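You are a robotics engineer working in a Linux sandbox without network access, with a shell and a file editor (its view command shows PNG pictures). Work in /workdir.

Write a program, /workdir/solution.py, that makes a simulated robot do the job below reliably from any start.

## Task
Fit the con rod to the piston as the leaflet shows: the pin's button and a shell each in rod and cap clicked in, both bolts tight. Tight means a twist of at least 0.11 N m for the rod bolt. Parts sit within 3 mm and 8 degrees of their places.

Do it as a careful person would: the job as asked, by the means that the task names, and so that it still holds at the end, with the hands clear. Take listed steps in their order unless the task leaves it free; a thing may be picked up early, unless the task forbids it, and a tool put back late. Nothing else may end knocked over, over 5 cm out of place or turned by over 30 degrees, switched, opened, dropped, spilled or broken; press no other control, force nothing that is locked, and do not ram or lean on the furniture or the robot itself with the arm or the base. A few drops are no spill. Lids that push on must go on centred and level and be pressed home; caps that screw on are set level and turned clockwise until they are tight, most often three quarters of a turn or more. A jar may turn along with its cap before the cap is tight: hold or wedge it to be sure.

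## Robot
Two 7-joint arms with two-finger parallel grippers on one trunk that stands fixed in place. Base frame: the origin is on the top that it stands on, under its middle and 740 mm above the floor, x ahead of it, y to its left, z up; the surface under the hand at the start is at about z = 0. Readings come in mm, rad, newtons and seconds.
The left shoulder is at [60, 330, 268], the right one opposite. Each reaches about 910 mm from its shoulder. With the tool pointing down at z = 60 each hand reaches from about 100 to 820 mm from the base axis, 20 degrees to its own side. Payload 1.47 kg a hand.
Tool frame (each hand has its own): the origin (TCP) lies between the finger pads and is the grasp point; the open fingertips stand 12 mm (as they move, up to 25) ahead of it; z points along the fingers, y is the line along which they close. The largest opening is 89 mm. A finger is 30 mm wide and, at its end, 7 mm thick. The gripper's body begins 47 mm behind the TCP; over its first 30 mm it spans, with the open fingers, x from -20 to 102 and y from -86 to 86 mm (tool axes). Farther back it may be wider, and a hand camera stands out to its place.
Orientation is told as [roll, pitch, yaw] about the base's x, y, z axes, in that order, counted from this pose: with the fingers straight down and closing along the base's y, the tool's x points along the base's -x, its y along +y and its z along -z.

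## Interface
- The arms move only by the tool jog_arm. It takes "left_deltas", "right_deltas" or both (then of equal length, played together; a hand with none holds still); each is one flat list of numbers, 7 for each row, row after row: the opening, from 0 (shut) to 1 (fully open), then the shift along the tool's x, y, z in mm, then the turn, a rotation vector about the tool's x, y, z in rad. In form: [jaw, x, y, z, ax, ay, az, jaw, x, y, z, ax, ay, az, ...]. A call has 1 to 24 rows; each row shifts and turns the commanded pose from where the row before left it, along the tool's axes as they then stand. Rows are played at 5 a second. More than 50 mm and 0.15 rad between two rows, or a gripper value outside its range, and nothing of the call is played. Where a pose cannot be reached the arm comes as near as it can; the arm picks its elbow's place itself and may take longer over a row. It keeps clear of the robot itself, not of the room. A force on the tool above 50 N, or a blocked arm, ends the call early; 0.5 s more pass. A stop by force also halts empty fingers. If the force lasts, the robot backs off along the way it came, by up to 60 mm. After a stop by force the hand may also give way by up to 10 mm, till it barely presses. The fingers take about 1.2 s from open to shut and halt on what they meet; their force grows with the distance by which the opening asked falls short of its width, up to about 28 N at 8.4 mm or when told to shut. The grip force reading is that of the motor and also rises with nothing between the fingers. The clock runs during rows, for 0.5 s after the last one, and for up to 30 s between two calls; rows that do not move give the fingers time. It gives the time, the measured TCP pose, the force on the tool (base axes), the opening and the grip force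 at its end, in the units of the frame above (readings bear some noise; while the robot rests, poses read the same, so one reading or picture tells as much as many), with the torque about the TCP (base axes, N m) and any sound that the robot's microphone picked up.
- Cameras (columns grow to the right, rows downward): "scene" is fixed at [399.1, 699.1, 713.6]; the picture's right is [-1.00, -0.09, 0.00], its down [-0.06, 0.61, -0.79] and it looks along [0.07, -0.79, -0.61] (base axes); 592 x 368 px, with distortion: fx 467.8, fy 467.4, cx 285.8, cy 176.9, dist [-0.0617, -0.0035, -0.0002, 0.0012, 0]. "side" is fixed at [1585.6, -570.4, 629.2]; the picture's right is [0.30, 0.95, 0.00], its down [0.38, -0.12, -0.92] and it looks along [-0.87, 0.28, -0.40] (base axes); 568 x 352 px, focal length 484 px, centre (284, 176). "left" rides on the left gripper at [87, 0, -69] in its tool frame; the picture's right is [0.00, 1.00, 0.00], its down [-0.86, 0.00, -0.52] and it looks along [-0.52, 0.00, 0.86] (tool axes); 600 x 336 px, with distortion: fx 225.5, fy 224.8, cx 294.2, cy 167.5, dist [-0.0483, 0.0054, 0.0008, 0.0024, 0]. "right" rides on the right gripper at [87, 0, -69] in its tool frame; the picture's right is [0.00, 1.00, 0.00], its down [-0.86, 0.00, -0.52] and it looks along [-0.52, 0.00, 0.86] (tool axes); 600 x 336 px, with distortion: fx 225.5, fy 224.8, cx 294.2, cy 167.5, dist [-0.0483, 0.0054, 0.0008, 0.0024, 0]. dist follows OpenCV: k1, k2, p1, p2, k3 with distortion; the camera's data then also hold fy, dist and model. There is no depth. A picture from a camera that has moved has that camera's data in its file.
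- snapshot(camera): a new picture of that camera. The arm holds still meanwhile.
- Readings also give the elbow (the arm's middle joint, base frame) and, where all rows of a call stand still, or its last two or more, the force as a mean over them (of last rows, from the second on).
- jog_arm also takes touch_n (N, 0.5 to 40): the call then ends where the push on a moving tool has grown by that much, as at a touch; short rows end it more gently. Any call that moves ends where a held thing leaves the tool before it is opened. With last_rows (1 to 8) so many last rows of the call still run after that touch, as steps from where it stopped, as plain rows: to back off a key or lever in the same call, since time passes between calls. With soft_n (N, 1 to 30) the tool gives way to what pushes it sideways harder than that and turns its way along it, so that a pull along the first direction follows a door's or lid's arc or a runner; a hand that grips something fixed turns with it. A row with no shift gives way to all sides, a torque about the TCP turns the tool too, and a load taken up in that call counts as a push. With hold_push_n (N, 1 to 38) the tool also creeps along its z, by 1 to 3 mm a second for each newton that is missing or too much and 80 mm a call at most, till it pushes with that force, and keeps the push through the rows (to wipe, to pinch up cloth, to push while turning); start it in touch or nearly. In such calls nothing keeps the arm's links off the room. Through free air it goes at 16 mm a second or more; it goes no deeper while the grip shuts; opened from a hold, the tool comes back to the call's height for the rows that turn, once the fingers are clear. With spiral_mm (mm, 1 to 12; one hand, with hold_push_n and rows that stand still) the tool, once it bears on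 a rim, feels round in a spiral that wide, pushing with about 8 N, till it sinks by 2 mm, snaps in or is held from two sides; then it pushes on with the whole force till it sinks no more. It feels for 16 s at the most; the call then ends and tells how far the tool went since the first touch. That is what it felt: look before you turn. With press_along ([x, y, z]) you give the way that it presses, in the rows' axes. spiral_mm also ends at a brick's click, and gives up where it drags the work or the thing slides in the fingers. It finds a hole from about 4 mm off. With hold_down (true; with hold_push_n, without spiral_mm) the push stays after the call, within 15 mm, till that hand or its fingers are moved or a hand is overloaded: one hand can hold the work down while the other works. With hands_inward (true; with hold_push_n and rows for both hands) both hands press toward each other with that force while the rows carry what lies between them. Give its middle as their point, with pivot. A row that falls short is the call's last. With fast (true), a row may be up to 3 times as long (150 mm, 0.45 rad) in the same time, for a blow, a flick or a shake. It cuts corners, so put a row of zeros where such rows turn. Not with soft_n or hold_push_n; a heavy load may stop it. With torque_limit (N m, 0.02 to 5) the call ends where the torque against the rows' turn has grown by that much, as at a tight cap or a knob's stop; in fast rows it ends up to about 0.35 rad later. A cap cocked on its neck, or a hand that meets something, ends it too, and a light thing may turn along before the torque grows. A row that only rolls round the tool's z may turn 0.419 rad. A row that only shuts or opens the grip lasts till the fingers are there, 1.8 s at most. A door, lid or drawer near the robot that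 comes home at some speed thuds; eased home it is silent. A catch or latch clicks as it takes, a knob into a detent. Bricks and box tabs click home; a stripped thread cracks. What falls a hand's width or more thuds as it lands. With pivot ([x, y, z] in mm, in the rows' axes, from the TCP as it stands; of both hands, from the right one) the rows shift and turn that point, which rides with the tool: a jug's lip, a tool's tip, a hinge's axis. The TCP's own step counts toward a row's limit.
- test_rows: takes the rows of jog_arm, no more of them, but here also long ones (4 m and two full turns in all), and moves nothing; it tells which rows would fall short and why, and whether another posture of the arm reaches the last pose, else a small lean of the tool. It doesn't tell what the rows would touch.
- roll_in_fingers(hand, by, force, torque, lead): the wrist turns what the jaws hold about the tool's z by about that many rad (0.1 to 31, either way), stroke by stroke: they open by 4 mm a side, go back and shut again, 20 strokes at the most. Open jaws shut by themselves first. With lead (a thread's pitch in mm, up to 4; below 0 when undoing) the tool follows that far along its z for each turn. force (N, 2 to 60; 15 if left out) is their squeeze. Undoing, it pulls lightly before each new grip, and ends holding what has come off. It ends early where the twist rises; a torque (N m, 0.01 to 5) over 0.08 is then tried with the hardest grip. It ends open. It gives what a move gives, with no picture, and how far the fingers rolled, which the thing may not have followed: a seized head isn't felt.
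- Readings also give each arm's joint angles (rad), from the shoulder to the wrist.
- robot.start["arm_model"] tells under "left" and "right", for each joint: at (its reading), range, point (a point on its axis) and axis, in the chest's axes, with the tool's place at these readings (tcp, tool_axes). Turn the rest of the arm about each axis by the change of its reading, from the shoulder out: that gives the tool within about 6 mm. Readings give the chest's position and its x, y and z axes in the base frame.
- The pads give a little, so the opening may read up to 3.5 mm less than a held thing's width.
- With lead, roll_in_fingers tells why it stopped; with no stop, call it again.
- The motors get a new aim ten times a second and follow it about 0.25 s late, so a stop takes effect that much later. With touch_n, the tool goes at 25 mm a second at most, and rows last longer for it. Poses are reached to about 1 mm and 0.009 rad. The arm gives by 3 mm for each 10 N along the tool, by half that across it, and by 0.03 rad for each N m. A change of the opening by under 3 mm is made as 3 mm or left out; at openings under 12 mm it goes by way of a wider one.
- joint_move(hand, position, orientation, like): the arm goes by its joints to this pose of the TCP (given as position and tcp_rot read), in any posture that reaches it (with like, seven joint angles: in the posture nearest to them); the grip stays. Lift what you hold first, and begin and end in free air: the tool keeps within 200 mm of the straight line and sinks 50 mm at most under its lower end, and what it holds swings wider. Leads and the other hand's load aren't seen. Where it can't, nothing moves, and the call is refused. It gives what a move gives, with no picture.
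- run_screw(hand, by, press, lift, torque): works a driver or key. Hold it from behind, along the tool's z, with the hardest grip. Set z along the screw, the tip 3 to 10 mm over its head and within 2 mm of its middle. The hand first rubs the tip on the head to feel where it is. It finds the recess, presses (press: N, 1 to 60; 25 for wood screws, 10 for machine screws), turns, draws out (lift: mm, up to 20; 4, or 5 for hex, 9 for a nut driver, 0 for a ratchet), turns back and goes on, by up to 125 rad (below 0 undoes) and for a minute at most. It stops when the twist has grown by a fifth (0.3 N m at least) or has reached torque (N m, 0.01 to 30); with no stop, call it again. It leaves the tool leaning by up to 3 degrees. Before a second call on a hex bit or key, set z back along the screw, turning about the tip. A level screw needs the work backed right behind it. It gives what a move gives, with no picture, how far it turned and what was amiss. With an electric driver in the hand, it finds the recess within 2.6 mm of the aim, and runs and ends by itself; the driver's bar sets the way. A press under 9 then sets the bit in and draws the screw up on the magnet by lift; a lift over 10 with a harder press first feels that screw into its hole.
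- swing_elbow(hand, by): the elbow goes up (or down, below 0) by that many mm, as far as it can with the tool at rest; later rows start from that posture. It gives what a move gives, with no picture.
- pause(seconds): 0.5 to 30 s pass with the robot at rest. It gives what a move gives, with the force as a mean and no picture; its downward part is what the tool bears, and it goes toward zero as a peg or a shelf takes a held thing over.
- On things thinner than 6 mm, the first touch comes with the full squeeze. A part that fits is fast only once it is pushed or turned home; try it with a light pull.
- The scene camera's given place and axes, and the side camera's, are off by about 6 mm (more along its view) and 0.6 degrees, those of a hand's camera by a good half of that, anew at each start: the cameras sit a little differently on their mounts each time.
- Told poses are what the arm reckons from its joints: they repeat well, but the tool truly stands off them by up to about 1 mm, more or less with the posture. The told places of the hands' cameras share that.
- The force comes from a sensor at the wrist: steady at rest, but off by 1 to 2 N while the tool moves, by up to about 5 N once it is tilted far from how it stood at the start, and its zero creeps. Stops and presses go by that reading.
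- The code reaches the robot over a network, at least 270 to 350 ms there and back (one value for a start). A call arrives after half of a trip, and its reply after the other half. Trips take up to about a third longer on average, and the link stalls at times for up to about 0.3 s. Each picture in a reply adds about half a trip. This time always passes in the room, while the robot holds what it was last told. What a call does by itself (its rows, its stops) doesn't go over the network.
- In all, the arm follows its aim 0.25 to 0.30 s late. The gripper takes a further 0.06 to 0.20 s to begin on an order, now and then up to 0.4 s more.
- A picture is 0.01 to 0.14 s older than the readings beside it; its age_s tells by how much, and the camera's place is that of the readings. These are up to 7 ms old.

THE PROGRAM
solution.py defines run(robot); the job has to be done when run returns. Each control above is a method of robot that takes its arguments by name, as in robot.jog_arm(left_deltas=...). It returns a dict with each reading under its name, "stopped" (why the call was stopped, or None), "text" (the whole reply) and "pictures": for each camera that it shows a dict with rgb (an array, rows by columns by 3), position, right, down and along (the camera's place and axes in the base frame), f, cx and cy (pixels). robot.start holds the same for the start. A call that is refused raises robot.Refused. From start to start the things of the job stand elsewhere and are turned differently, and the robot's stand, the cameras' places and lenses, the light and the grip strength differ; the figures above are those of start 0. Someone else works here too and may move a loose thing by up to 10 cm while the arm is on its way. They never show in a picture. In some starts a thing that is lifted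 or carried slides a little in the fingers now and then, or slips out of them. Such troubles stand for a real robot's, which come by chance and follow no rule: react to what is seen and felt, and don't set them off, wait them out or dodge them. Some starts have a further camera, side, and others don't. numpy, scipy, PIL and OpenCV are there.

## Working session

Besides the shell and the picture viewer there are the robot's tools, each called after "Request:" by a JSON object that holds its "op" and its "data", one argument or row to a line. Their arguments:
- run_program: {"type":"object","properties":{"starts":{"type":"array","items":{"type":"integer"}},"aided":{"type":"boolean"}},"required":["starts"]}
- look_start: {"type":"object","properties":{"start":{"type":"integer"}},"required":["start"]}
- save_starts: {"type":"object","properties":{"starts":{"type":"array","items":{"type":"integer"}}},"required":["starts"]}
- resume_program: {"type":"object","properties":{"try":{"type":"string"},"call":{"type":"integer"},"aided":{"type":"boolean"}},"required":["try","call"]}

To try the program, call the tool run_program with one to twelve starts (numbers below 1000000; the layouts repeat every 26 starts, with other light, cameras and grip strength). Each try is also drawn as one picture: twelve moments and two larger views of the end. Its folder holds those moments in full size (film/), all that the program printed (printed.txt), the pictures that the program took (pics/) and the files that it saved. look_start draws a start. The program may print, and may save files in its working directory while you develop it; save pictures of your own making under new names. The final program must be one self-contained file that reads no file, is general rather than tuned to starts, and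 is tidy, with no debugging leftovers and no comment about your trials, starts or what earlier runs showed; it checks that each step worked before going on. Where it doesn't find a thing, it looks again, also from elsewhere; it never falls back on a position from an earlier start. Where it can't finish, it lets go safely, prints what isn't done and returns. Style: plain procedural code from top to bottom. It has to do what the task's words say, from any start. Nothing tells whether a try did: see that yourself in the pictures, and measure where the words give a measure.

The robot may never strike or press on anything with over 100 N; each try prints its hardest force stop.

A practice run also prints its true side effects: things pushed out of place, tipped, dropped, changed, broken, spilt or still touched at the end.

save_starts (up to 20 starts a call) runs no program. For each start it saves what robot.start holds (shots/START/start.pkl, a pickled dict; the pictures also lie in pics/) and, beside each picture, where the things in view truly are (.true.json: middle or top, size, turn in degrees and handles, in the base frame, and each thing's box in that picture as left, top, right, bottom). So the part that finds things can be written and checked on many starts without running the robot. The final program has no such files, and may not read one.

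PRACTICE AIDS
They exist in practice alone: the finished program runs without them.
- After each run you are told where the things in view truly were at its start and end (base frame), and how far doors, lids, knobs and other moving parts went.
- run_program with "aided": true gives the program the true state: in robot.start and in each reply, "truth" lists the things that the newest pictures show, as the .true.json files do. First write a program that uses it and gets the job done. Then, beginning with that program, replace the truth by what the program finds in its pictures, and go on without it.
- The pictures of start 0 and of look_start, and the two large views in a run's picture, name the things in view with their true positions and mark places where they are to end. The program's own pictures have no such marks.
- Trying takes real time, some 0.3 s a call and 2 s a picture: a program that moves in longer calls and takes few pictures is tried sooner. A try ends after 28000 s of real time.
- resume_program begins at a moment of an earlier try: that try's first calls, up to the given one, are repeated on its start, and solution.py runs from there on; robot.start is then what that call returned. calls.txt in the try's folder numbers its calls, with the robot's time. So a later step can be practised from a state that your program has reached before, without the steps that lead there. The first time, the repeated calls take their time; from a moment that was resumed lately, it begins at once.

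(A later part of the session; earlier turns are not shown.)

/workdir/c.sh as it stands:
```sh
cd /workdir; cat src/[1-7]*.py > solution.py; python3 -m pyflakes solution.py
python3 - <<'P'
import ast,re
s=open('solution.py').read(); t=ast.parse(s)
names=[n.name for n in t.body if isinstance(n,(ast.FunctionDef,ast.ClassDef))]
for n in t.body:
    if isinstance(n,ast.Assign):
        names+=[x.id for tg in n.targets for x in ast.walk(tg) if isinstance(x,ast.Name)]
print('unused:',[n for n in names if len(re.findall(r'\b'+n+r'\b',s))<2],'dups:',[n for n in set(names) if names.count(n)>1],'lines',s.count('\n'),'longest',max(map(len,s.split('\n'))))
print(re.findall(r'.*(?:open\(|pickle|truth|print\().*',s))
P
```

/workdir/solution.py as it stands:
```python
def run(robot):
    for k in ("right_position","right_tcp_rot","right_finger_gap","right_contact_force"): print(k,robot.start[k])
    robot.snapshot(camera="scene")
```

```bash
cd /workdir && cp -r src src_bak_080 && sh c.sh && cp solution.py v/clean_080.py && cat src/10_kin.py src/20_world.py
```

```text
unused: [] dups: [] lines 2475 longest 171
['            print("a view is left out:", trouble)', '            print(f"{name}: {trouble}; trying again")', '                print(f"clearing the {hand} hand: {trouble}")', '        print("The rod is fitted to the piston.")', '        print(f"Stopped: {trouble}. Not done:", ", ".join(step[0] for step in STEPS[done:]))']
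"""Fits a con rod to a piston: rod, pin, button, two dowels, a shell each in rod and cap, the cap and two bolts.

The parts are found by fitting their shapes to the hand cameras' pictures. Each is taken, looked at in the fingers,
led into its seat and pressed home, and the press tells whether it is there. The steps are listed in STEPS."""
import numpy as np
import cv2
from scipy.spatial.transform import Rotation
from scipy.spatial.distance import cdist
from scipy import ndimage

# ----------------------------------------------------------------------------------------------
# Geometry helpers. Poses are 4 x 4 matrices, lengths are in mm.
# ----------------------------------------------------------------------------------------------
EX, EY, EZ = np.eye(3)
DOWN = np.diag([-1.0, 1.0, -1.0])
HANDS = ("left", "right")
OTHER = {"left": "right", "right": "left"}
rad = np.radians
norm = np.linalg.norm


def unit(v):
    v = np.asarray(v, float)
    return v / np.maximum(norm(v, axis=-1, keepdims=True), 1e-12)


def rot(vector):
    return Rotation.from_rotvec(np.asarray(vector, float)).as_matrix()


def rotvec(R):
    return Rotation.from_matrix(R).as_rotvec()


def frame(p=(0, 0, 0), R=None):
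    T = np.eye(4)
    T[:3, 3] = p
    if R is not None:
        T[:3, :3] = R
    return T


def shift(x=0.0, y=0.0, z=0.0):
    return frame((x, y, z))


def turn(axis, angle):
    return frame(R=rot(unit(axis) * angle))


def inv(T):
    return frame(-T[:3, :3].T @ T[:3, 3], T[:3, :3].T)


def apply(T, points):
    return np.asarray(points, float) @ T[:3, :3].T + T[:3, 3]


def moved(T, offset):
    return frame(T[:3, 3] + offset, T[:3, :3])


def axes(z, y):
    """The rotation with this z axis whose y axis lies nearest to y."""
    z = unit(z)
    x = unit(np.cross(y, z))
    return np.stack([x, np.cross(z, x), z], axis=1)


def heading(angle):
    return np.array([np.cos(angle), np.sin(angle), 0.0])


def gap_between(A, B):
    return norm(A[:3, 3] - B[:3, 3]), norm(rotvec(A[:3, :3].T @ B[:3, :3]))


def blend(A, B, s):
    R = A[:3, :3] @ rot(s * rotvec(A[:3, :3].T @ B[:3, :3]))
    return frame((1 - s) * A[:3, 3] + s * B[:3, 3], R)


# ----------------------------------------------------------------------------------------------
# Arm kinematics. Joint vectors are in the right arm's sense; MIRROR converts the left arm's.
# ----------------------------------------------------------------------------------------------
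MIRROR = {"left": np.array([-1.0, 1, -1, 1, -1, 1, -1]), "right": np.ones(7)}
SHOULDER = {"left": np.array([60.0, 330, 268]), "right": np.array([60.0, -330, 268])}
UPPER_ARM = np.array([52.5, 0, 293.0])
FOREARM = np.array([-77.5, 0, 342.5])
WRIST = np.array([-76.0, 0, 246.8])
FLANGE_TO_TOOL = np.diag([-1.0, -1.0, 1.0])
Q_LOW = np.array([-3.054, -2.024, -3.054, -0.052, -3.054, -1.658, -3.054])
Q_HIGH = np.array([3.054, 2.059, 3.054, 3.159, 3.054, 3.106, 3.054])


def about(axis, angles):
    """Rotations about y (axis 1) or z (axis 2) for an array of angles."""
    c, s = np.cos(angles), np.sin(angles)
    R = np.zeros(np.shape(angles) + (3, 3))
    i, j = (2, 0) if axis == 1 else (0, 1)
    R[..., axis, axis] = 1
    R[..., i, i] = R[..., j, j] = c
    R[..., i, j], R[..., j, i] = -s, s
    return R


def links(hand, q):
    """Rotations and origins of the seven links for joint vectors q (n x 7); the last is the tool."""
    R, Rs = np.eye(3), []
    for i, axis in enumerate((2, 1, 2, 1, 2, 1, 2)):
        R = R @ about(axis, q[:, i])
        Rs.append(R)
    Rs[6] = Rs[6] @ FLANGE_TO_TOOL
    shoulder = np.broadcast_to(SHOULDER[hand], (len(q), 3))
    elbow = shoulder + Rs[2] @ UPPER_ARM
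    wrist = elbow + Rs[3] @ FOREARM
    return Rs, [shoulder, shoulder, shoulder, elbow, wrist, wrist, wrist + Rs[5] @ WRIST]


def tool_pose(hand, q):
    Rs, ps = links(hand, np.asarray(q)[None])
    return frame(ps[6][0], Rs[6][0])


def postures(hand, T, count=48):
    """All joint vectors that reach the tool pose T, sampled over the last joint."""
    q7 = np.linspace(Q_LOW[6] + 0.05, Q_HIGH[6] - 0.05, count)
    R6 = T[:3, :3] @ FLANGE_TO_TOOL @ about(2, -q7)
    reach = T[:3, 3] - R6 @ WRIST - SHOULDER[hand]
    a, b = norm(UPPER_ARM), norm(FOREARM)
    bend = (norm(reach, axis=1) ** 2 - a * a - b * b) / (2 * a * b)
    straight = np.arctan2(UPPER_ARM[0], UPPER_ARM[2]) - np.arctan2(FOREARM[0], FOREARM[2])
    q4 = straight + np.arccos(np.clip(bend, -1, 1))
    local = unit(UPPER_ARM + about(1, q4) @ FOREARM)
    lean = q4 - np.arctan2(local[:, 0], local[:, 2])
    w, y6 = unit(reach), R6[:, :, 1]
    along = np.sum(w * y6, axis=1)
    e1 = unit(y6 - along[:, None] * w)
    c = -along / np.tan(lean) / np.sqrt(np.maximum(1 - along ** 2, 1e-12))
    valid = (np.abs(bend) < 1) & (np.abs(c) < 1)
    found = []
    for side in (1, -1):
        n = c[:, None] * e1 + side * np.sqrt(np.maximum(1 - c * c, 0))[:, None] * np.cross(w, e1)
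        R3 = np.stack([n, np.cross(w, n), w], axis=2) @ about(1, lean - q4)
        R56 = np.swapaxes(R3 @ about(1, q4), 1, 2) @ R6
        q5 = np.arctan2(-R56[:, 0, 1], R56[:, 1, 1])
        q6 = np.arctan2(-R56[:, 2, 0], R56[:, 2, 2])
        for s in (1, -1):
            q1 = np.arctan2(s * R3[:, 1, 2], s * R3[:, 0, 2])
            q2 = s * np.arccos(np.clip(R3[:, 2, 2], -1, 1))
            q3 = np.arctan2(s * R3[:, 2, 1], -s * R3[:, 2, 0])
            found.append(np.stack([q1, q2, q3, q4, q5, q6, q7], axis=1)[valid])
    q = np.concatenate(found)
    return q[joint_room(q) > 0.03]


def joint_room(q):
    return np.minimum(q - Q_LOW, Q_HIGH - q).min(axis=-1)


def follow(hand, q, T):
    """Where the joints q (n x 7) go when the tool is led to a nearby pose T by the least motion."""
    for _ in range(3):
        Rs, ps = links(hand, q)
        spin = np.stack([Rs[i][:, :, a] for i, a in enumerate((2, 1, 2, 1, 2, 1, 2))], axis=1)
        arm = ps[6][:, None] - np.stack(ps, axis=1)
        J = np.swapaxes(np.concatenate([np.cross(spin, arm) / 300, spin], axis=2), 1, 2)
        twist = 0.5 * np.cross(Rs[6], T[:3, :3][None], axis=1).sum(axis=2)
        error = np.concatenate([(T[:3, 3] - ps[6]) / 300, twist], axis=1)
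        step = np.linalg.solve(J @ np.swapaxes(J, 1, 2) + 1e-4 * np.eye(6), error[:, :, None])
        q = q + (np.swapaxes(J, 1, 2) @ step)[:, :, 0]
    return q, norm(error, axis=1) < 0.004


# ----------------------------------------------------------------------------------------------
# What the arms must keep clear of. An obstacle is an upright rounded box: (pose, half size, radius).
# ----------------------------------------------------------------------------------------------
S = {}  # everything that is known about the robot and the bench during a run


def block(T, low, high):
    low, high = np.array(low, float), np.array(high, float)
    return T @ frame((low + high) / 2), np.abs(high - low) / 2, 0.0


def drum(T, radius, low, high):
    return T @ shift(z=(low + high) / 2), np.array([0, 0, (high - low) / 2]), float(radius)


BASE, MAST = np.eye(4), shift(-8, 0, 100) @ turn(EY, rad(-13))
FEET = {hand: frame(SHOULDER[hand] * [1, 1, 0]) for hand in HANDS}
ROBOT = {"mast": [drum(BASE, 50, 0, 46), drum(BASE, 36, 46, 84), block(turn(EY, rad(-7)), (-82, -25, 83), (84, 25, 99)),
                  drum(MAST, 22, 0, 900), block(MAST, (-60, -90, 640), (70, 90, 900))],
         **{hand + " pedestal": [drum(foot, 65, 0, 14), drum(foot, 47, 0, 215), block(foot, (-95, -15, 20), (0, 15, 60))]
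            for hand, foot in FEET.items()}}
# The room round its fixed parts that the robot does not let its arms enter.
KEEP_OUT = [block(BASE, (-60, -56, 0), (56, 56, 66)), drum(MAST, 42, 0, 900), block(MAST, (-85, -115, 615), (95, 115, 900))]
KEEP_OUT += [drum(foot, *size) for foot in FEET.values() for size in ((79, 0, 95), (71, 95, 215))]


def bench_obstacles(F):
    """The fixture and what is fixed to the bench with it; F is the fixture's pose."""
    posts = [block(F, (-96, -57, 0), (96, 57, 11))] + [drum(F @ shift(s * 82, t * 43), 7, 0, 18) for s in (-1, 1) for t in (-1, 1)]
    for s in (-1, 1):
        posts += [block(F, (s * 56.5, -16, 0), (s * 71, 16, 171)), block(F, (s * 29.5, -16, 163), (s * 60, 16, 171)),
                  block(F, (s * 34, -16, 171), (s * 72, 16, 185))]
    posts += [drum(F, 50, 0, 22), drum(F, 42, 0, 34), block(F, (-42, -32, 0), (-25, 32, 78)), block(F, (25, -32, 0), (42, 32, 78))]
    piston = [block(F, (-30, -33, 0), (30, 33, 72))]
    holders = [block(F, (164, -94, 0), (196, -66, 21)), block(F, (180, 36, 0), (320, 64, 3)),
               drum(F @ shift(198, 50), 10, 0, 18), drum(F @ shift(250, 50), 9, 0, 36), drum(F @ shift(302, 50), 9, 0, 36),
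               block(F, (-432, 32, 0), (-277, 48, 14))]
    return {"posts": posts, "piston": piston, "holders": holders, "wall": [block(F, (-1500, 535, -10), (1500, 700, 1500)), block(F, (-1500, 515, 500), (1500, 700, 1500))],
            "cartons": [block(F, (355, 360, 0), (900, 535, 75))]}


def distances(points, obstacles):
    """Signed distance from each point (... x 3) to the nearest of the obstacles."""
    flat = points.reshape(-1, 3).astype(np.float32)
    nearest = np.full(len(flat), 200.0, np.float32)
    low, high = flat.min(axis=0), flat.max(axis=0)
    for T, half, radius in obstacles:
        span = np.abs(T[:3, :3]) @ (half + [radius, radius, 0]) + 110
        if np.any(T[:3, 3] - span > high) or np.any(T[:3, 3] + span < low):
            continue
        x, y, z = np.abs(T[:3, :3].T.astype(np.float32) @ (flat - T[:3, 3].astype(np.float32)).T) - half[:, None].astype(np.float32)
        side = np.hypot(np.maximum(x, 0), np.maximum(y, 0)) + np.minimum(np.maximum(x, y), 0) - radius
        nearest = np.minimum(nearest, np.hypot(np.maximum(side, 0), np.maximum(z, 0)) + np.minimum(np.maximum(side, z), 0))
    return nearest.reshape(points.shape[:-1])


def obstacles(skip=()):
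    return [solid for name, solids in S["obstacles"].items() if name not in skip for solid in solids]


def tip(gap):
    """How far the fingertips stand ahead of the TCP at this opening."""
    return -30 + np.sqrt(55.0 ** 2 - (gap / 2 - 8.9) ** 2)


def gripper_balls(gap):
    """Balls (x, y, z, radius) in the tool frame that cover the gripper and its camera."""
    y, z = gap / 2, tip(gap)
    elbow = np.array([np.interp(gap, (0, 24, 89), (39, 49, 73)), np.interp(gap, (0, 24, 89), (-45, -50, -68))])
    joint = np.array([y + 11, z - 46])
    balls = []
    for s in (-1, 1):
        balls += [(x, s * (y + 3.2), z - d, 3.2) for x in (-12, -4, 4, 12) for d in (3, 10, 18, 26, 35)]
        balls += [(x, s * (y + 8), z - d, 4) for x in (-6, 6) for d in (14, 23, 32)]
        balls += [(x, s * joint[0], joint[1], 8) for x in (-8, 8)]
        balls += [(0, s * p[0], p[1], 10) for p in (elbow, (2 * elbow + joint) / 3, (elbow + 2 * joint) / 3)]
        balls += [(x, s * 38, -60, 17) for x in (-5, 15)] + [(4, s * 27, -88, 31), (2, s * 18, -122, 37)]
        balls += [(-44, s * 9, d, 16) for d in (-92, -112)] + [(x, s * 7, d, 15) for x, d in ((88, -88), (96, -79))]
    balls += [(5, s * 12, -70, 26) for s in (-1, 1)]
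    return np.array(balls + [(48, 0, -114, 10), (66, 0, -102, 10), (0, 0, -160, 41)], float)


# Balls that cover the right arm: the link that each rides on, its place there, and its radius.
ARM_BALLS = np.array([(0, 0, 0, -10, 54), (0, 0, 75, 0, 57), (1, 0, 78, 55, 54), (1, 0, 70, 105, 56), (1, 0, 5, 135, 56), (2, 8, 0, 215, 52),
                      (3, 0, 22, 0, 56), (3, 0, -25, 0, 57), (3, 0, -68, 0, 55), (3, -36, -68, 45, 55), (3, -66, -56, 82, 53),
                      (3, -72, 0, 88, 54), (3, -77, 0, 150, 47), (4, 0, 0, -142, 46), (4, 0, -42, -100, 42), (4, 0, -57, -52, 42),
                      (5, 0, -52, 0, 46), (5, 0, 22, 0, 48), (5, -40, 0, 5, 46), (5, -76, 0, 0, 44), (5, -76, 0, 45, 41)], float)
LINK = ARM_BALLS[:, 0]
HAND_BALLS = np.array([(0, s * y, z, r) for s in (-1, 1) for y, z, r in ((22, 0, 24), (32, -60, 33), (20, -110, 39))]
                      + [(0, 0, -160, 41), (-42, 0, -102, 24), (92, 0, -83, 24)], float)


def arm_balls(hand, q):
    """Centres of the balls that cover the arm at joint vectors q, and the tool's rotations and places."""
    Rs, ps = links(hand, q)
    side = np.array([1, MIRROR[hand][0], 1])
    return np.stack([ps[int(b[0])] + Rs[int(b[0])] @ (b[1:4] * side) for b in ARM_BALLS], axis=1), Rs[6], ps[6]


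def whole_arm(hand):
    """Balls that cover an arm as it stands, with its gripper and what that holds."""
    centres, R, p = arm_balls(hand, joints(hand)[None])
    tool = tool_balls(hand)
    return np.concatenate([np.c_[centres[0], ARM_BALLS[:, 4]], np.c_[tool[:, :3] @ R[0].T + p[0], tool[:, 3]]])


def tool_balls(hand):
    """A coarse cover of the gripper as it is, with its load."""
    balls = gripper_balls(reading(hand, "finger_gap"))
    fingers = [(0, s * (reading(hand, "finger_gap") / 2 + 4), z, 19) for s in (-1, 1) for z in (12, -12)]
    return np.concatenate([balls[balls[:, 3] >= 10], fingers, S["held"][hand]["balls"] if hand in S["held"] else np.zeros((0, 4))])


def apart(centres, radii, balls):
    """Least gap between sets of balls (n x m x 3, m) and other balls (k x 4), for each of the n sets."""
    gaps = cdist(centres.reshape(-1, 3), balls[:, :3]) - balls[:, 3]
    return (gaps.min(axis=1).reshape(centres.shape[:2]) - radii).min(axis=1)


def arm_room(hand, q, other=None):
    """Clearance of the links at joint vectors q from the bench, the rest of the robot and each other."""
    centres, R, p = arm_balls(hand, q)
    radii = ARM_BALLS[:, 4]
    room = np.minimum(distances(centres, obstacles([hand + " pedestal"])), centres[:, :, 2]) - radii
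    room[:, LINK == 0] += 30
    allowed = (distances(centres[:, LINK > 1], KEEP_OUT) - radii[LINK > 1]).min(axis=1)
    centres = np.concatenate([centres, p[:, None] + HAND_BALLS[:, :3] @ np.swapaxes(R, 1, 2)], axis=1)
    radii, link = np.r_[radii, HAND_BALLS[:, 3]], np.r_[LINK, [7] * len(HAND_BALLS)]
    outer, inner = np.nonzero(link[:, None] - link >= 3)
    folded = (norm(centres[:, outer] - centres[:, inner], axis=2) - radii[outer] - radii[inner]).min(axis=1) - 10
    room = np.minimum(np.minimum(room.min(axis=1), allowed), folded)
    return room if other is None else np.minimum(room, apart(centres, radii, other) - 12)


def tool_room(poses, balls, skip=(), other=None):
    """Clearance of balls that ride on the tool at these poses: from obstacles, and from the bench top."""
    poses = np.asarray(poses)
    centres = poses[:, None, :3, 3] + balls[:, :3] @ np.swapaxes(poses[:, :3, :3], 1, 2)
    room = (distances(centres, obstacles(skip)) - balls[:, 3]).min(axis=1)
    if other is not None:
        room = np.minimum(room, apart(centres, balls[:, 3], other))
    return room, (centres[:, :, 2] - balls[:, 3]).min(axis=1)


def allowed_room(poses, balls):
    """Clearance of balls that ride on the tool at these poses from the room that the robot keeps them out of."""
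    return (distances(poses[:, None, :3, 3] + balls[:, :3] @ np.swapaxes(poses[:, :3, :3], 1, 2), KEEP_OUT) - balls[:, 3]).min(axis=1)


def reading(hand, name):
    return S["reply"][hand + "_" + name]


def joints(hand):
    return np.array(reading(hand, "joint angles")) * MIRROR[hand]
python3.13: No module named pyflakes
```

```bash
cd /workdir && cat src/30_motion.py
```

```text
# ----------------------------------------------------------------------------------------------
# Moving the arms
# ----------------------------------------------------------------------------------------------
FULL_GAP = 89.0
RANDOM = np.random.default_rng(0)


class Trouble(Exception):
    """A step did not work and has to be looked at again."""


class Hopeless(Exception):
    """A step cannot be done."""


def pose(hand):
    return frame(reading(hand, "position"), Rotation.from_euler("xyz", reading(hand, "tcp_rot")).as_matrix() @ DOWN)


def force(hand):
    return np.array(reading(hand, "contact_force"))


def call(name, **given):
    S["reply"] = getattr(S["robot"], name)(**given)
    S["heard"] += [line for line in S["reply"]["text"].splitlines() if line.startswith("heard")]
    for hand, held in list(S["held"].items()):
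        if reading(hand, "finger_gap") < held["width"] - 7:
            del S["held"][hand]
            S["aim"][hand] = pose(hand)
            lose(held["kind"], apply(pose(hand) @ held["part"], MIDDLE[held["kind"]]))
            rest(1.0)
            raise Trouble(f"the {held['kind']} has left the fingers")
    return S["reply"]


def lose(kind, place):
    """Notes that a part has to be looked for around a place, lying any way."""
    S["dropped"].add(kind)
    note_place(kind, place)


def note_place(kind, place):
    """Keeps the places at which parts of a kind have been, the latest first."""
    S["places"][kind] = [place] + [old for old in S["places"].get(kind, []) if norm((old - place)[:2]) > 60]


def rest(seconds=0.5):
    call("pause", seconds=seconds)


def commanded(hand):
    """The pose that the hand was last told, or the measured one if a stop has changed that."""
    aim, now = S["aim"][hand], pose(hand)
    off, askew = gap_between(aim, now)
    return frame(aim[:3, 3] if off < 1.0 else now[:3, 3], aim[:3, :3] if askew < 0.011 else now[:3, :3])


def rows_between(hand, A, B, step, twist=0.12):
    distance, angle = gap_between(A, B)
    count = max(1, int(np.ceil(max(distance / step, angle / twist))))
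    stations = [blend(A, B, s) for s in np.linspace(0, 1, count + 1)]
    steps = [inv(a) @ b for a, b in zip(stations, stations[1:])]
    return [np.r_[S["jaw"][hand], D[:3, 3], rotvec(D[:3, :3])] for D in steps]


def play(hand, rows, **options):
    """Plays rows and tells why they stopped, or None."""
    for first in range(0, len(rows), 24):
        stopped = call("jog_arm", **{hand + "_deltas": np.ravel(rows[first:first + 24]).tolist()}, **options)["stopped"]
        if stopped:
            S["aim"][hand] = pose(hand)
            return stopped.split(";")[0]
    return None


def line(hand, *poses, step=20.0, **options):
    """Leads the tool straight through the poses and tells why it stopped, or None."""
    path = [commanded(hand), *poses]
    S["aim"][hand] = poses[-1]
    return play(hand, [row for A, B in zip(path, path[1:]) for row in rows_between(hand, A, B, step)], **options)


def glide(hand, *poses, step=20.0, **options):
    """A straight move through free air, which has to arrive."""
    stopped = line(hand, *poses, step=step, **options)
    if not stopped and gap_between(pose(hand), poses[-1])[0] > 1.5:
        stopped = line(hand, poses[-1], step=step, **options)
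    if stopped or gap_between(pose(hand), poses[-1])[0] > 4:
        S["not reached"][hand].append(poses[-1])
        raise Trouble(f"the {hand} hand did not arrive ({stopped or 'out of reach'})")


def settle(hand, T, point=(0, 0, 0)):
    """Trims the hand's place until a point that rides on it stands where the pose T puts it."""
    for _ in range(2):
        error = apply(T, point) - apply(pose(hand), point)
        if not 0.35 < norm(error) < 4:
            return
        play(hand, [np.r_[S["jaw"][hand], error @ T[:3, :3], 0, 0, 0]])


def set_gap(hand, gap):
    """Drives the fingers to an opening and gives the opening that they came to."""
    S["jaw"][hand] = float(np.clip(gap / FULL_GAP, 0, 1))
    play(hand, [np.r_[S["jaw"][hand], np.zeros(6)]] * 2)
    return reading(hand, "finger_gap")


def dense(poses, step, twist):
    found = [poses[0]]
    for A, B in zip(poses, poses[1:]):
        distance, angle = gap_between(A, B)
        count = max(1, int(np.ceil(max(distance / step, angle / twist))))
        found += [blend(A, B, s) for s in np.linspace(0, 1, count + 1)[1:]]
    return found


def travel(q, goal):
    """A measure of the joints' way from postures to a goal."""
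    return np.abs(q - goal) @ [1, 1, 1, 1, 0.7, 0.8, 0.3]


def course(hand, poses, start=None, other=None, toward=None):
    """Costs and postures at the first pose from which the arm can lead the tool through all of them, best first.

    Ways with a part in the hand count most: the way here if it has one, or the way on toward a posture.
    From a given start, the arm may use up some of its margins. Poses that it has failed to reach count against a way."""
    other = S["parked"][OTHER[hand]] if other is None else other
    first = q = postures(hand, poses[0], 72) if start is None else start[None]
    cost = np.zeros(len(q))
    for T in dense(poses, 45, 0.25):
        if not len(q):
            break
        q, arrived = follow(hand, q, T)
        room, free = arm_room(hand, q, other), joint_room(q)
        strain = (2 * np.maximum(1 - room / 40, 0) ** 2 + 2 * np.maximum(1 - room / 14, 0) ** 2 + 2 * np.maximum(1 - free / 0.45, 0) ** 2
                  + 3 * np.maximum(1.0 - q[:, 3], 0) + 3 * np.maximum(0.35 - np.abs(np.sin(q[:, 5])), 0)
                  + np.maximum(480 - links(hand, q)[1][3][:, 2], 0) / 120 + np.maximum(np.abs(q[:, [0, 2]]) - 1.6, 0).sum(axis=1))
        good = arrived & (room > 0) & (free > 0.1) if start is None else arrived & (room > -12) & (free > 0.02)
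        first, q, cost = first[good], q[good], np.maximum(cost, strain)[good]
    cost += (0.15 if hand in S["held"] else 0.04) * travel(first, joints(hand)) + (0 if toward is None else 0.15 * travel(first, toward))
    cost += max((SHOULDER[hand][1] - poses[0][1, 3]) / SHOULDER[hand][1] - 1, 0)
    cost += 1.5 * sum(any(np.all(np.less(gap_between(T, failed), (15, 0.2))) for T in poses) for failed in S["not reached"][hand])
    order = np.argsort(cost)
    return cost[order], first[order]


def exposure(places):
    """A measure of the harm that a slip would do on a way through these places: from high up a part may bounce off the bench's front edge."""
    middle = (places[1:] + places[:-1]) / 2
    inside, height = np.maximum(apply(inv(S["F"]), middle)[:, 1] - BENCH_LOW[1], 0), np.maximum(middle[:, 2], 40)
    return norm(np.diff(places, axis=0), axis=1) @ (height / 5000 + 0.4 * np.exp(-(inside / (0.65 * height)) ** 2)) / 50


def path_exposure(hand, path):
    q = np.concatenate([np.linspace(a, b, 8) for a, b in zip(path, path[1:])])
    return exposure(links(hand, q)[1][6]) + 0.03 * travel(q[1:], q[:-1]).sum()


def joint_path(hand, goal, leeway, margin, brink):
    """Joint vectors that lead from where the arm stands to the goal with a margin of room round it, or None.

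    The tool rises by no more than the leeway above the higher end, and comes no nearer to the bench's front edge than brink or the ends.
    The elbow stays high, since the robot takes another posture than the one asked if that is low."""
    other, balls = whole_arm(OTHER[hand]), tool_balls(hand)

    def rooms(q):
        Rs, ps = links(hand, q)
        poses = np.tile(np.eye(4), (len(q), 1, 1))
        poses[:, :3, :3], poses[:, :3, 3] = Rs[6], ps[6]
        room, height = tool_room(poses, balls, other=other)
        ease = np.minimum(100 * joint_room(q), (ps[3][:, 2] - 300) / 8)
        return np.c_[arm_room(hand, q, other), ease, allowed_room(poses, balls) + 12], np.minimum(room, height - S["unknown height"]), ps[6]

    ends = np.array([joints(hand), goal])
    arm_ends, tool_ends, places = rooms(ends)
    edge = min(apply(inv(S["F"]), places)[:, 1].min() - 25, BENCH_LOW[1] + brink)

    def reach(a, b):
        """The share of the way from a to b that is free."""
        shares = np.linspace(0, 1, int(np.abs(b - a).max() / 0.035) + 2)
        q = a + shares[:, None] * (b - a)
        arm, tool, place = rooms(q)
        away = np.abs(q[:, None] - ends)[..., None]
        least = np.minimum(arm_ends + 100 * away[:, :, :4].max(axis=2), np.maximum(arm_ends, 0) + 15 * away.max(axis=2))
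        bad = np.any(arm < np.minimum(least.min(axis=1) - 1, margin), axis=1)
        bad |= tool < np.minimum((tool_ends - 2 + 0.2 * cdist(place, places)).min(axis=1), 1.6 * margin)
        bad |= (place[:, 2] > places[:, 2].max() + leeway) | (apply(inv(S["F"]), place)[:, 1] < edge)
        return shares[max(bad.argmax() - 3, 0)] if bad.any() else 1.0

    trees = [[[q]] for q in ends]
    for tree in trees:
        for _ in range(4):
            q = tree[-1][-1]
            raised, arrived = follow(hand, q[None], moved(tool_pose(hand, q), 60 * EZ))
            if arrived[0] and joint_room(raised[0]) > 0.03 and reach(q, raised[0]) == 1:
                tree.append(tree[-1] + [raised[0]])
    path = next((a + b[::-1] for a in trees[0] for b in trees[1] if reach(a[-1], b[-1]) == 1), None)
    for attempt in range(500):
        if path:
            break
        aim = ends[0] + RANDOM.uniform() * (ends[1] - ends[0]) + RANDOM.normal(size=7) * (0.5 + attempt / 200)
        aim, grown = np.clip(aim, Q_LOW + 0.25, Q_HIGH - 0.25), {}
        for side in (attempt % 2, 1 - attempt % 2):
            branch = min(trees[side], key=lambda b: norm(b[-1] - aim))
            share = reach(branch[-1], aim)
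            if share == 0:
                break
            aim = branch[-1] + share * (aim - branch[-1])
            grown[side] = branch + [aim]
            trees[side].append(grown[side])
        if len(grown) == 2 and share == 1:
            path = grown[0] + grown[1][-2::-1]
    short = path and [path[0]]
    while path and len(path) > 1:
        path = path[next(i for i in range(len(path) - 1, 0, -1) if i == 1 or reach(path[0], path[i]) == 1):]
        short.append(path[0])
    return lowered(hand, short, reach) if short and hand in S["held"] else short


def lowered(hand, path, reach):
    """A path with its middle brought down toward the level of its lower end and away from the bench's front edge, where that is free."""
    nodes = [path[0]]
    for a, b in zip(path, path[1:]):
        nodes += list(np.linspace(a, b, int(gap_between(tool_pose(hand, a), tool_pose(hand, b))[0] / 170) + 2)[1:])
    level = min(tool_pose(hand, q)[2, 3] for q in (path[0], path[-1]))
    for i in list(range(1, len(nodes) - 1)) * 5:
        for way in (-EZ, S["F"][:3, 1]):
            T = moved(tool_pose(hand, nodes[i]), 40 * way)
            q, arrived = follow(hand, nodes[i][None], T)
            better = path_exposure(hand, [nodes[i - 1], q[0], nodes[i + 1]]) < path_exposure(hand, nodes[i - 1:i + 2])
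            if T[2, 3] > level - 15 and arrived[0] and better and reach(nodes[i - 1], q[0]) == 1 and reach(q[0], nodes[i + 1]) == 1:
                nodes[i] = q[0]
    return nodes


def euler(T):
    R = T[:3, :3] @ DOWN
    yaw = np.arctan2(R[1, 0], R[0, 0])
    R = rot(-yaw * EZ) @ R
    return [float(a) for a in (np.arctan2(-R[1, 2], R[1, 1]), np.arctan2(-R[2, 0], R[0, 0]), yaw)]


def joint_move(hand, q):
    S["aim"][hand] = T = tool_pose(hand, q)
    return call("joint_move", hand=hand, position=T[:3, 3].tolist(), orientation=euler(T), like=(q * MIRROR[hand]).tolist())["stopped"]


def swing(hand, a, b):
    """One straight stretch in joint space, in pieces that the robot takes as they are. An arm that is stopped backs off.

    A part is carried in short pieces, which go slowly, so that it is not thrown if it slips."""
    gentle = hand not in S["held"] or gap_between(tool_pose(hand, a), tool_pose(hand, b))[0] < 65
    if gentle and np.max(np.abs(b - a) * [1, 1, 1, 1, 1, 1, 0.5]) < 0.7:
        try:
            stopped = joint_move(hand, b)
            if stopped:
                S["bumps"] += "force" in stopped or "blocked" in stopped
                joint_move(hand, a)
                raise (Trouble if S["bumps"] < 3 else Hopeless)(f"the {hand} arm was stopped on its way")
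            return norm(np.subtract(*arm_balls(hand, np.array([joints(hand), b]))[0]), axis=1).max() < 50 and np.abs(joints(hand) - b).max() < 0.6
        except S["robot"].Refused:
            if np.abs(b - a).max() < 0.12:
                return False
    return swing(hand, a, (a + b) / 2) and swing(hand, (a + b) / 2, b)


def back_out(hand):
    """Moves a hand that finds no way on by a short straight step to where it has more room."""
    here, balls, found = pose(hand), tool_balls(hand), []
    for way in (EZ, -here[:3, 2], EX, -EX, EY, -EY):
        poses = dense([here, moved(here, 50 * way)], 10, 0.1)
        room, cost = np.minimum(*tool_room(poses, balls)), course(hand, [here, poses[-1]], joints(hand))[0]
        if len(cost) and room.min() > min(room[0] - 2, 5):
            found.append((cost[0] - min(room[-1], 60) / 20 - way[2], poses[-1]))
    if found:
        line(hand, min(found, key=lambda entry: entry[0])[1], step=5, touch_n=6)


def go(hand, choices):
    """Takes the arm through free air to the first of these postures that it finds a way to; a part goes the least exposed of a few ways."""
    for leeway, margin in ((130, 22), (260, 22), (2000, 22), (2000, 11))[0 if hand in S["held"] else 2:]:
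        for goal in choices[:12:3]:
            path = joint_path(hand, goal, leeway, margin, 150 - leeway / 2)
            for brink in (190, 190, 250, 250) if path and hand in S["held"] else ():
                if path_exposure(hand, path) > 0.6:
                    path = min(path, joint_path(hand, goal, leeway, margin, brink) or path, key=lambda way: path_exposure(hand, way))
            if path and all(swing(hand, a, b) for a, b in zip(path, path[1:]) if np.abs(b - a).max() > 0.004):
                return
    back_out(hand)
    raise Trouble(f"the {hand} arm found no way")


def arm_cover(hand, q):
    """Balls that cover an arm and its open gripper in a posture."""
    centres, R, p = arm_balls(hand, q[None])
    tool = np.array([(0, s * 45, -25, 50) for s in (-1, 1)] + [(0, 0, -110, 65), (90, 0, -83, 28)], float)
    return np.concatenate([np.c_[centres[0], ARM_BALLS[:, 4]], np.c_[tool[:, :3] @ R[0].T + p[0], tool[:, 3]]])


def choose_parking():
    """For each arm a posture in which it keeps out of the other's way."""
    S["parked"] = {hand: arm_cover(hand, joints(hand))[:2] for hand in HANDS}
    S["parking"] = {}
    busy = np.array([S["F"][:2, 3], (300, 0)])
    for hand in HANDS:
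        found = []
        for angle in rad(np.arange(-150, 151, 30)):
            T = frame(SHOULDER[hand] + 260 * heading(angle) + 170 * EZ, rot(angle * EZ) @ DOWN)
            if tool_room([T], gripper_balls(FULL_GAP))[0][0] > 30:
                cost, q = course(hand, [T])
                found += [(c + 4 * np.exp(-cdist(arm_cover(hand, p)[5:, :2], busy) / 250).mean(axis=0).sum(), p) for c, p in zip(cost[:8], q)]
        S["parking"][hand] = np.array([p for _, p in sorted(found, key=lambda entry: entry[0])])
    S["parked"] = {hand: arm_cover(hand, S["parking"][hand][0]) for hand in HANDS}


def park(hand):
    if np.abs(joints(hand) - S["parking"][hand][0]).max() > 0.3:
        go(hand, S["parking"][hand])


def take_up(option):
    """Brings a hand to the first pose of an option, with the other arm out of the way."""
    hand = option["hand"]
    if OTHER[hand] not in S["held"]:
        park(OTHER[hand])
    if "straight" in option:
        glide(hand, *option["straight"], step=8, touch_n=8)
    else:
        go(hand, option["postures"])
    return hand
```

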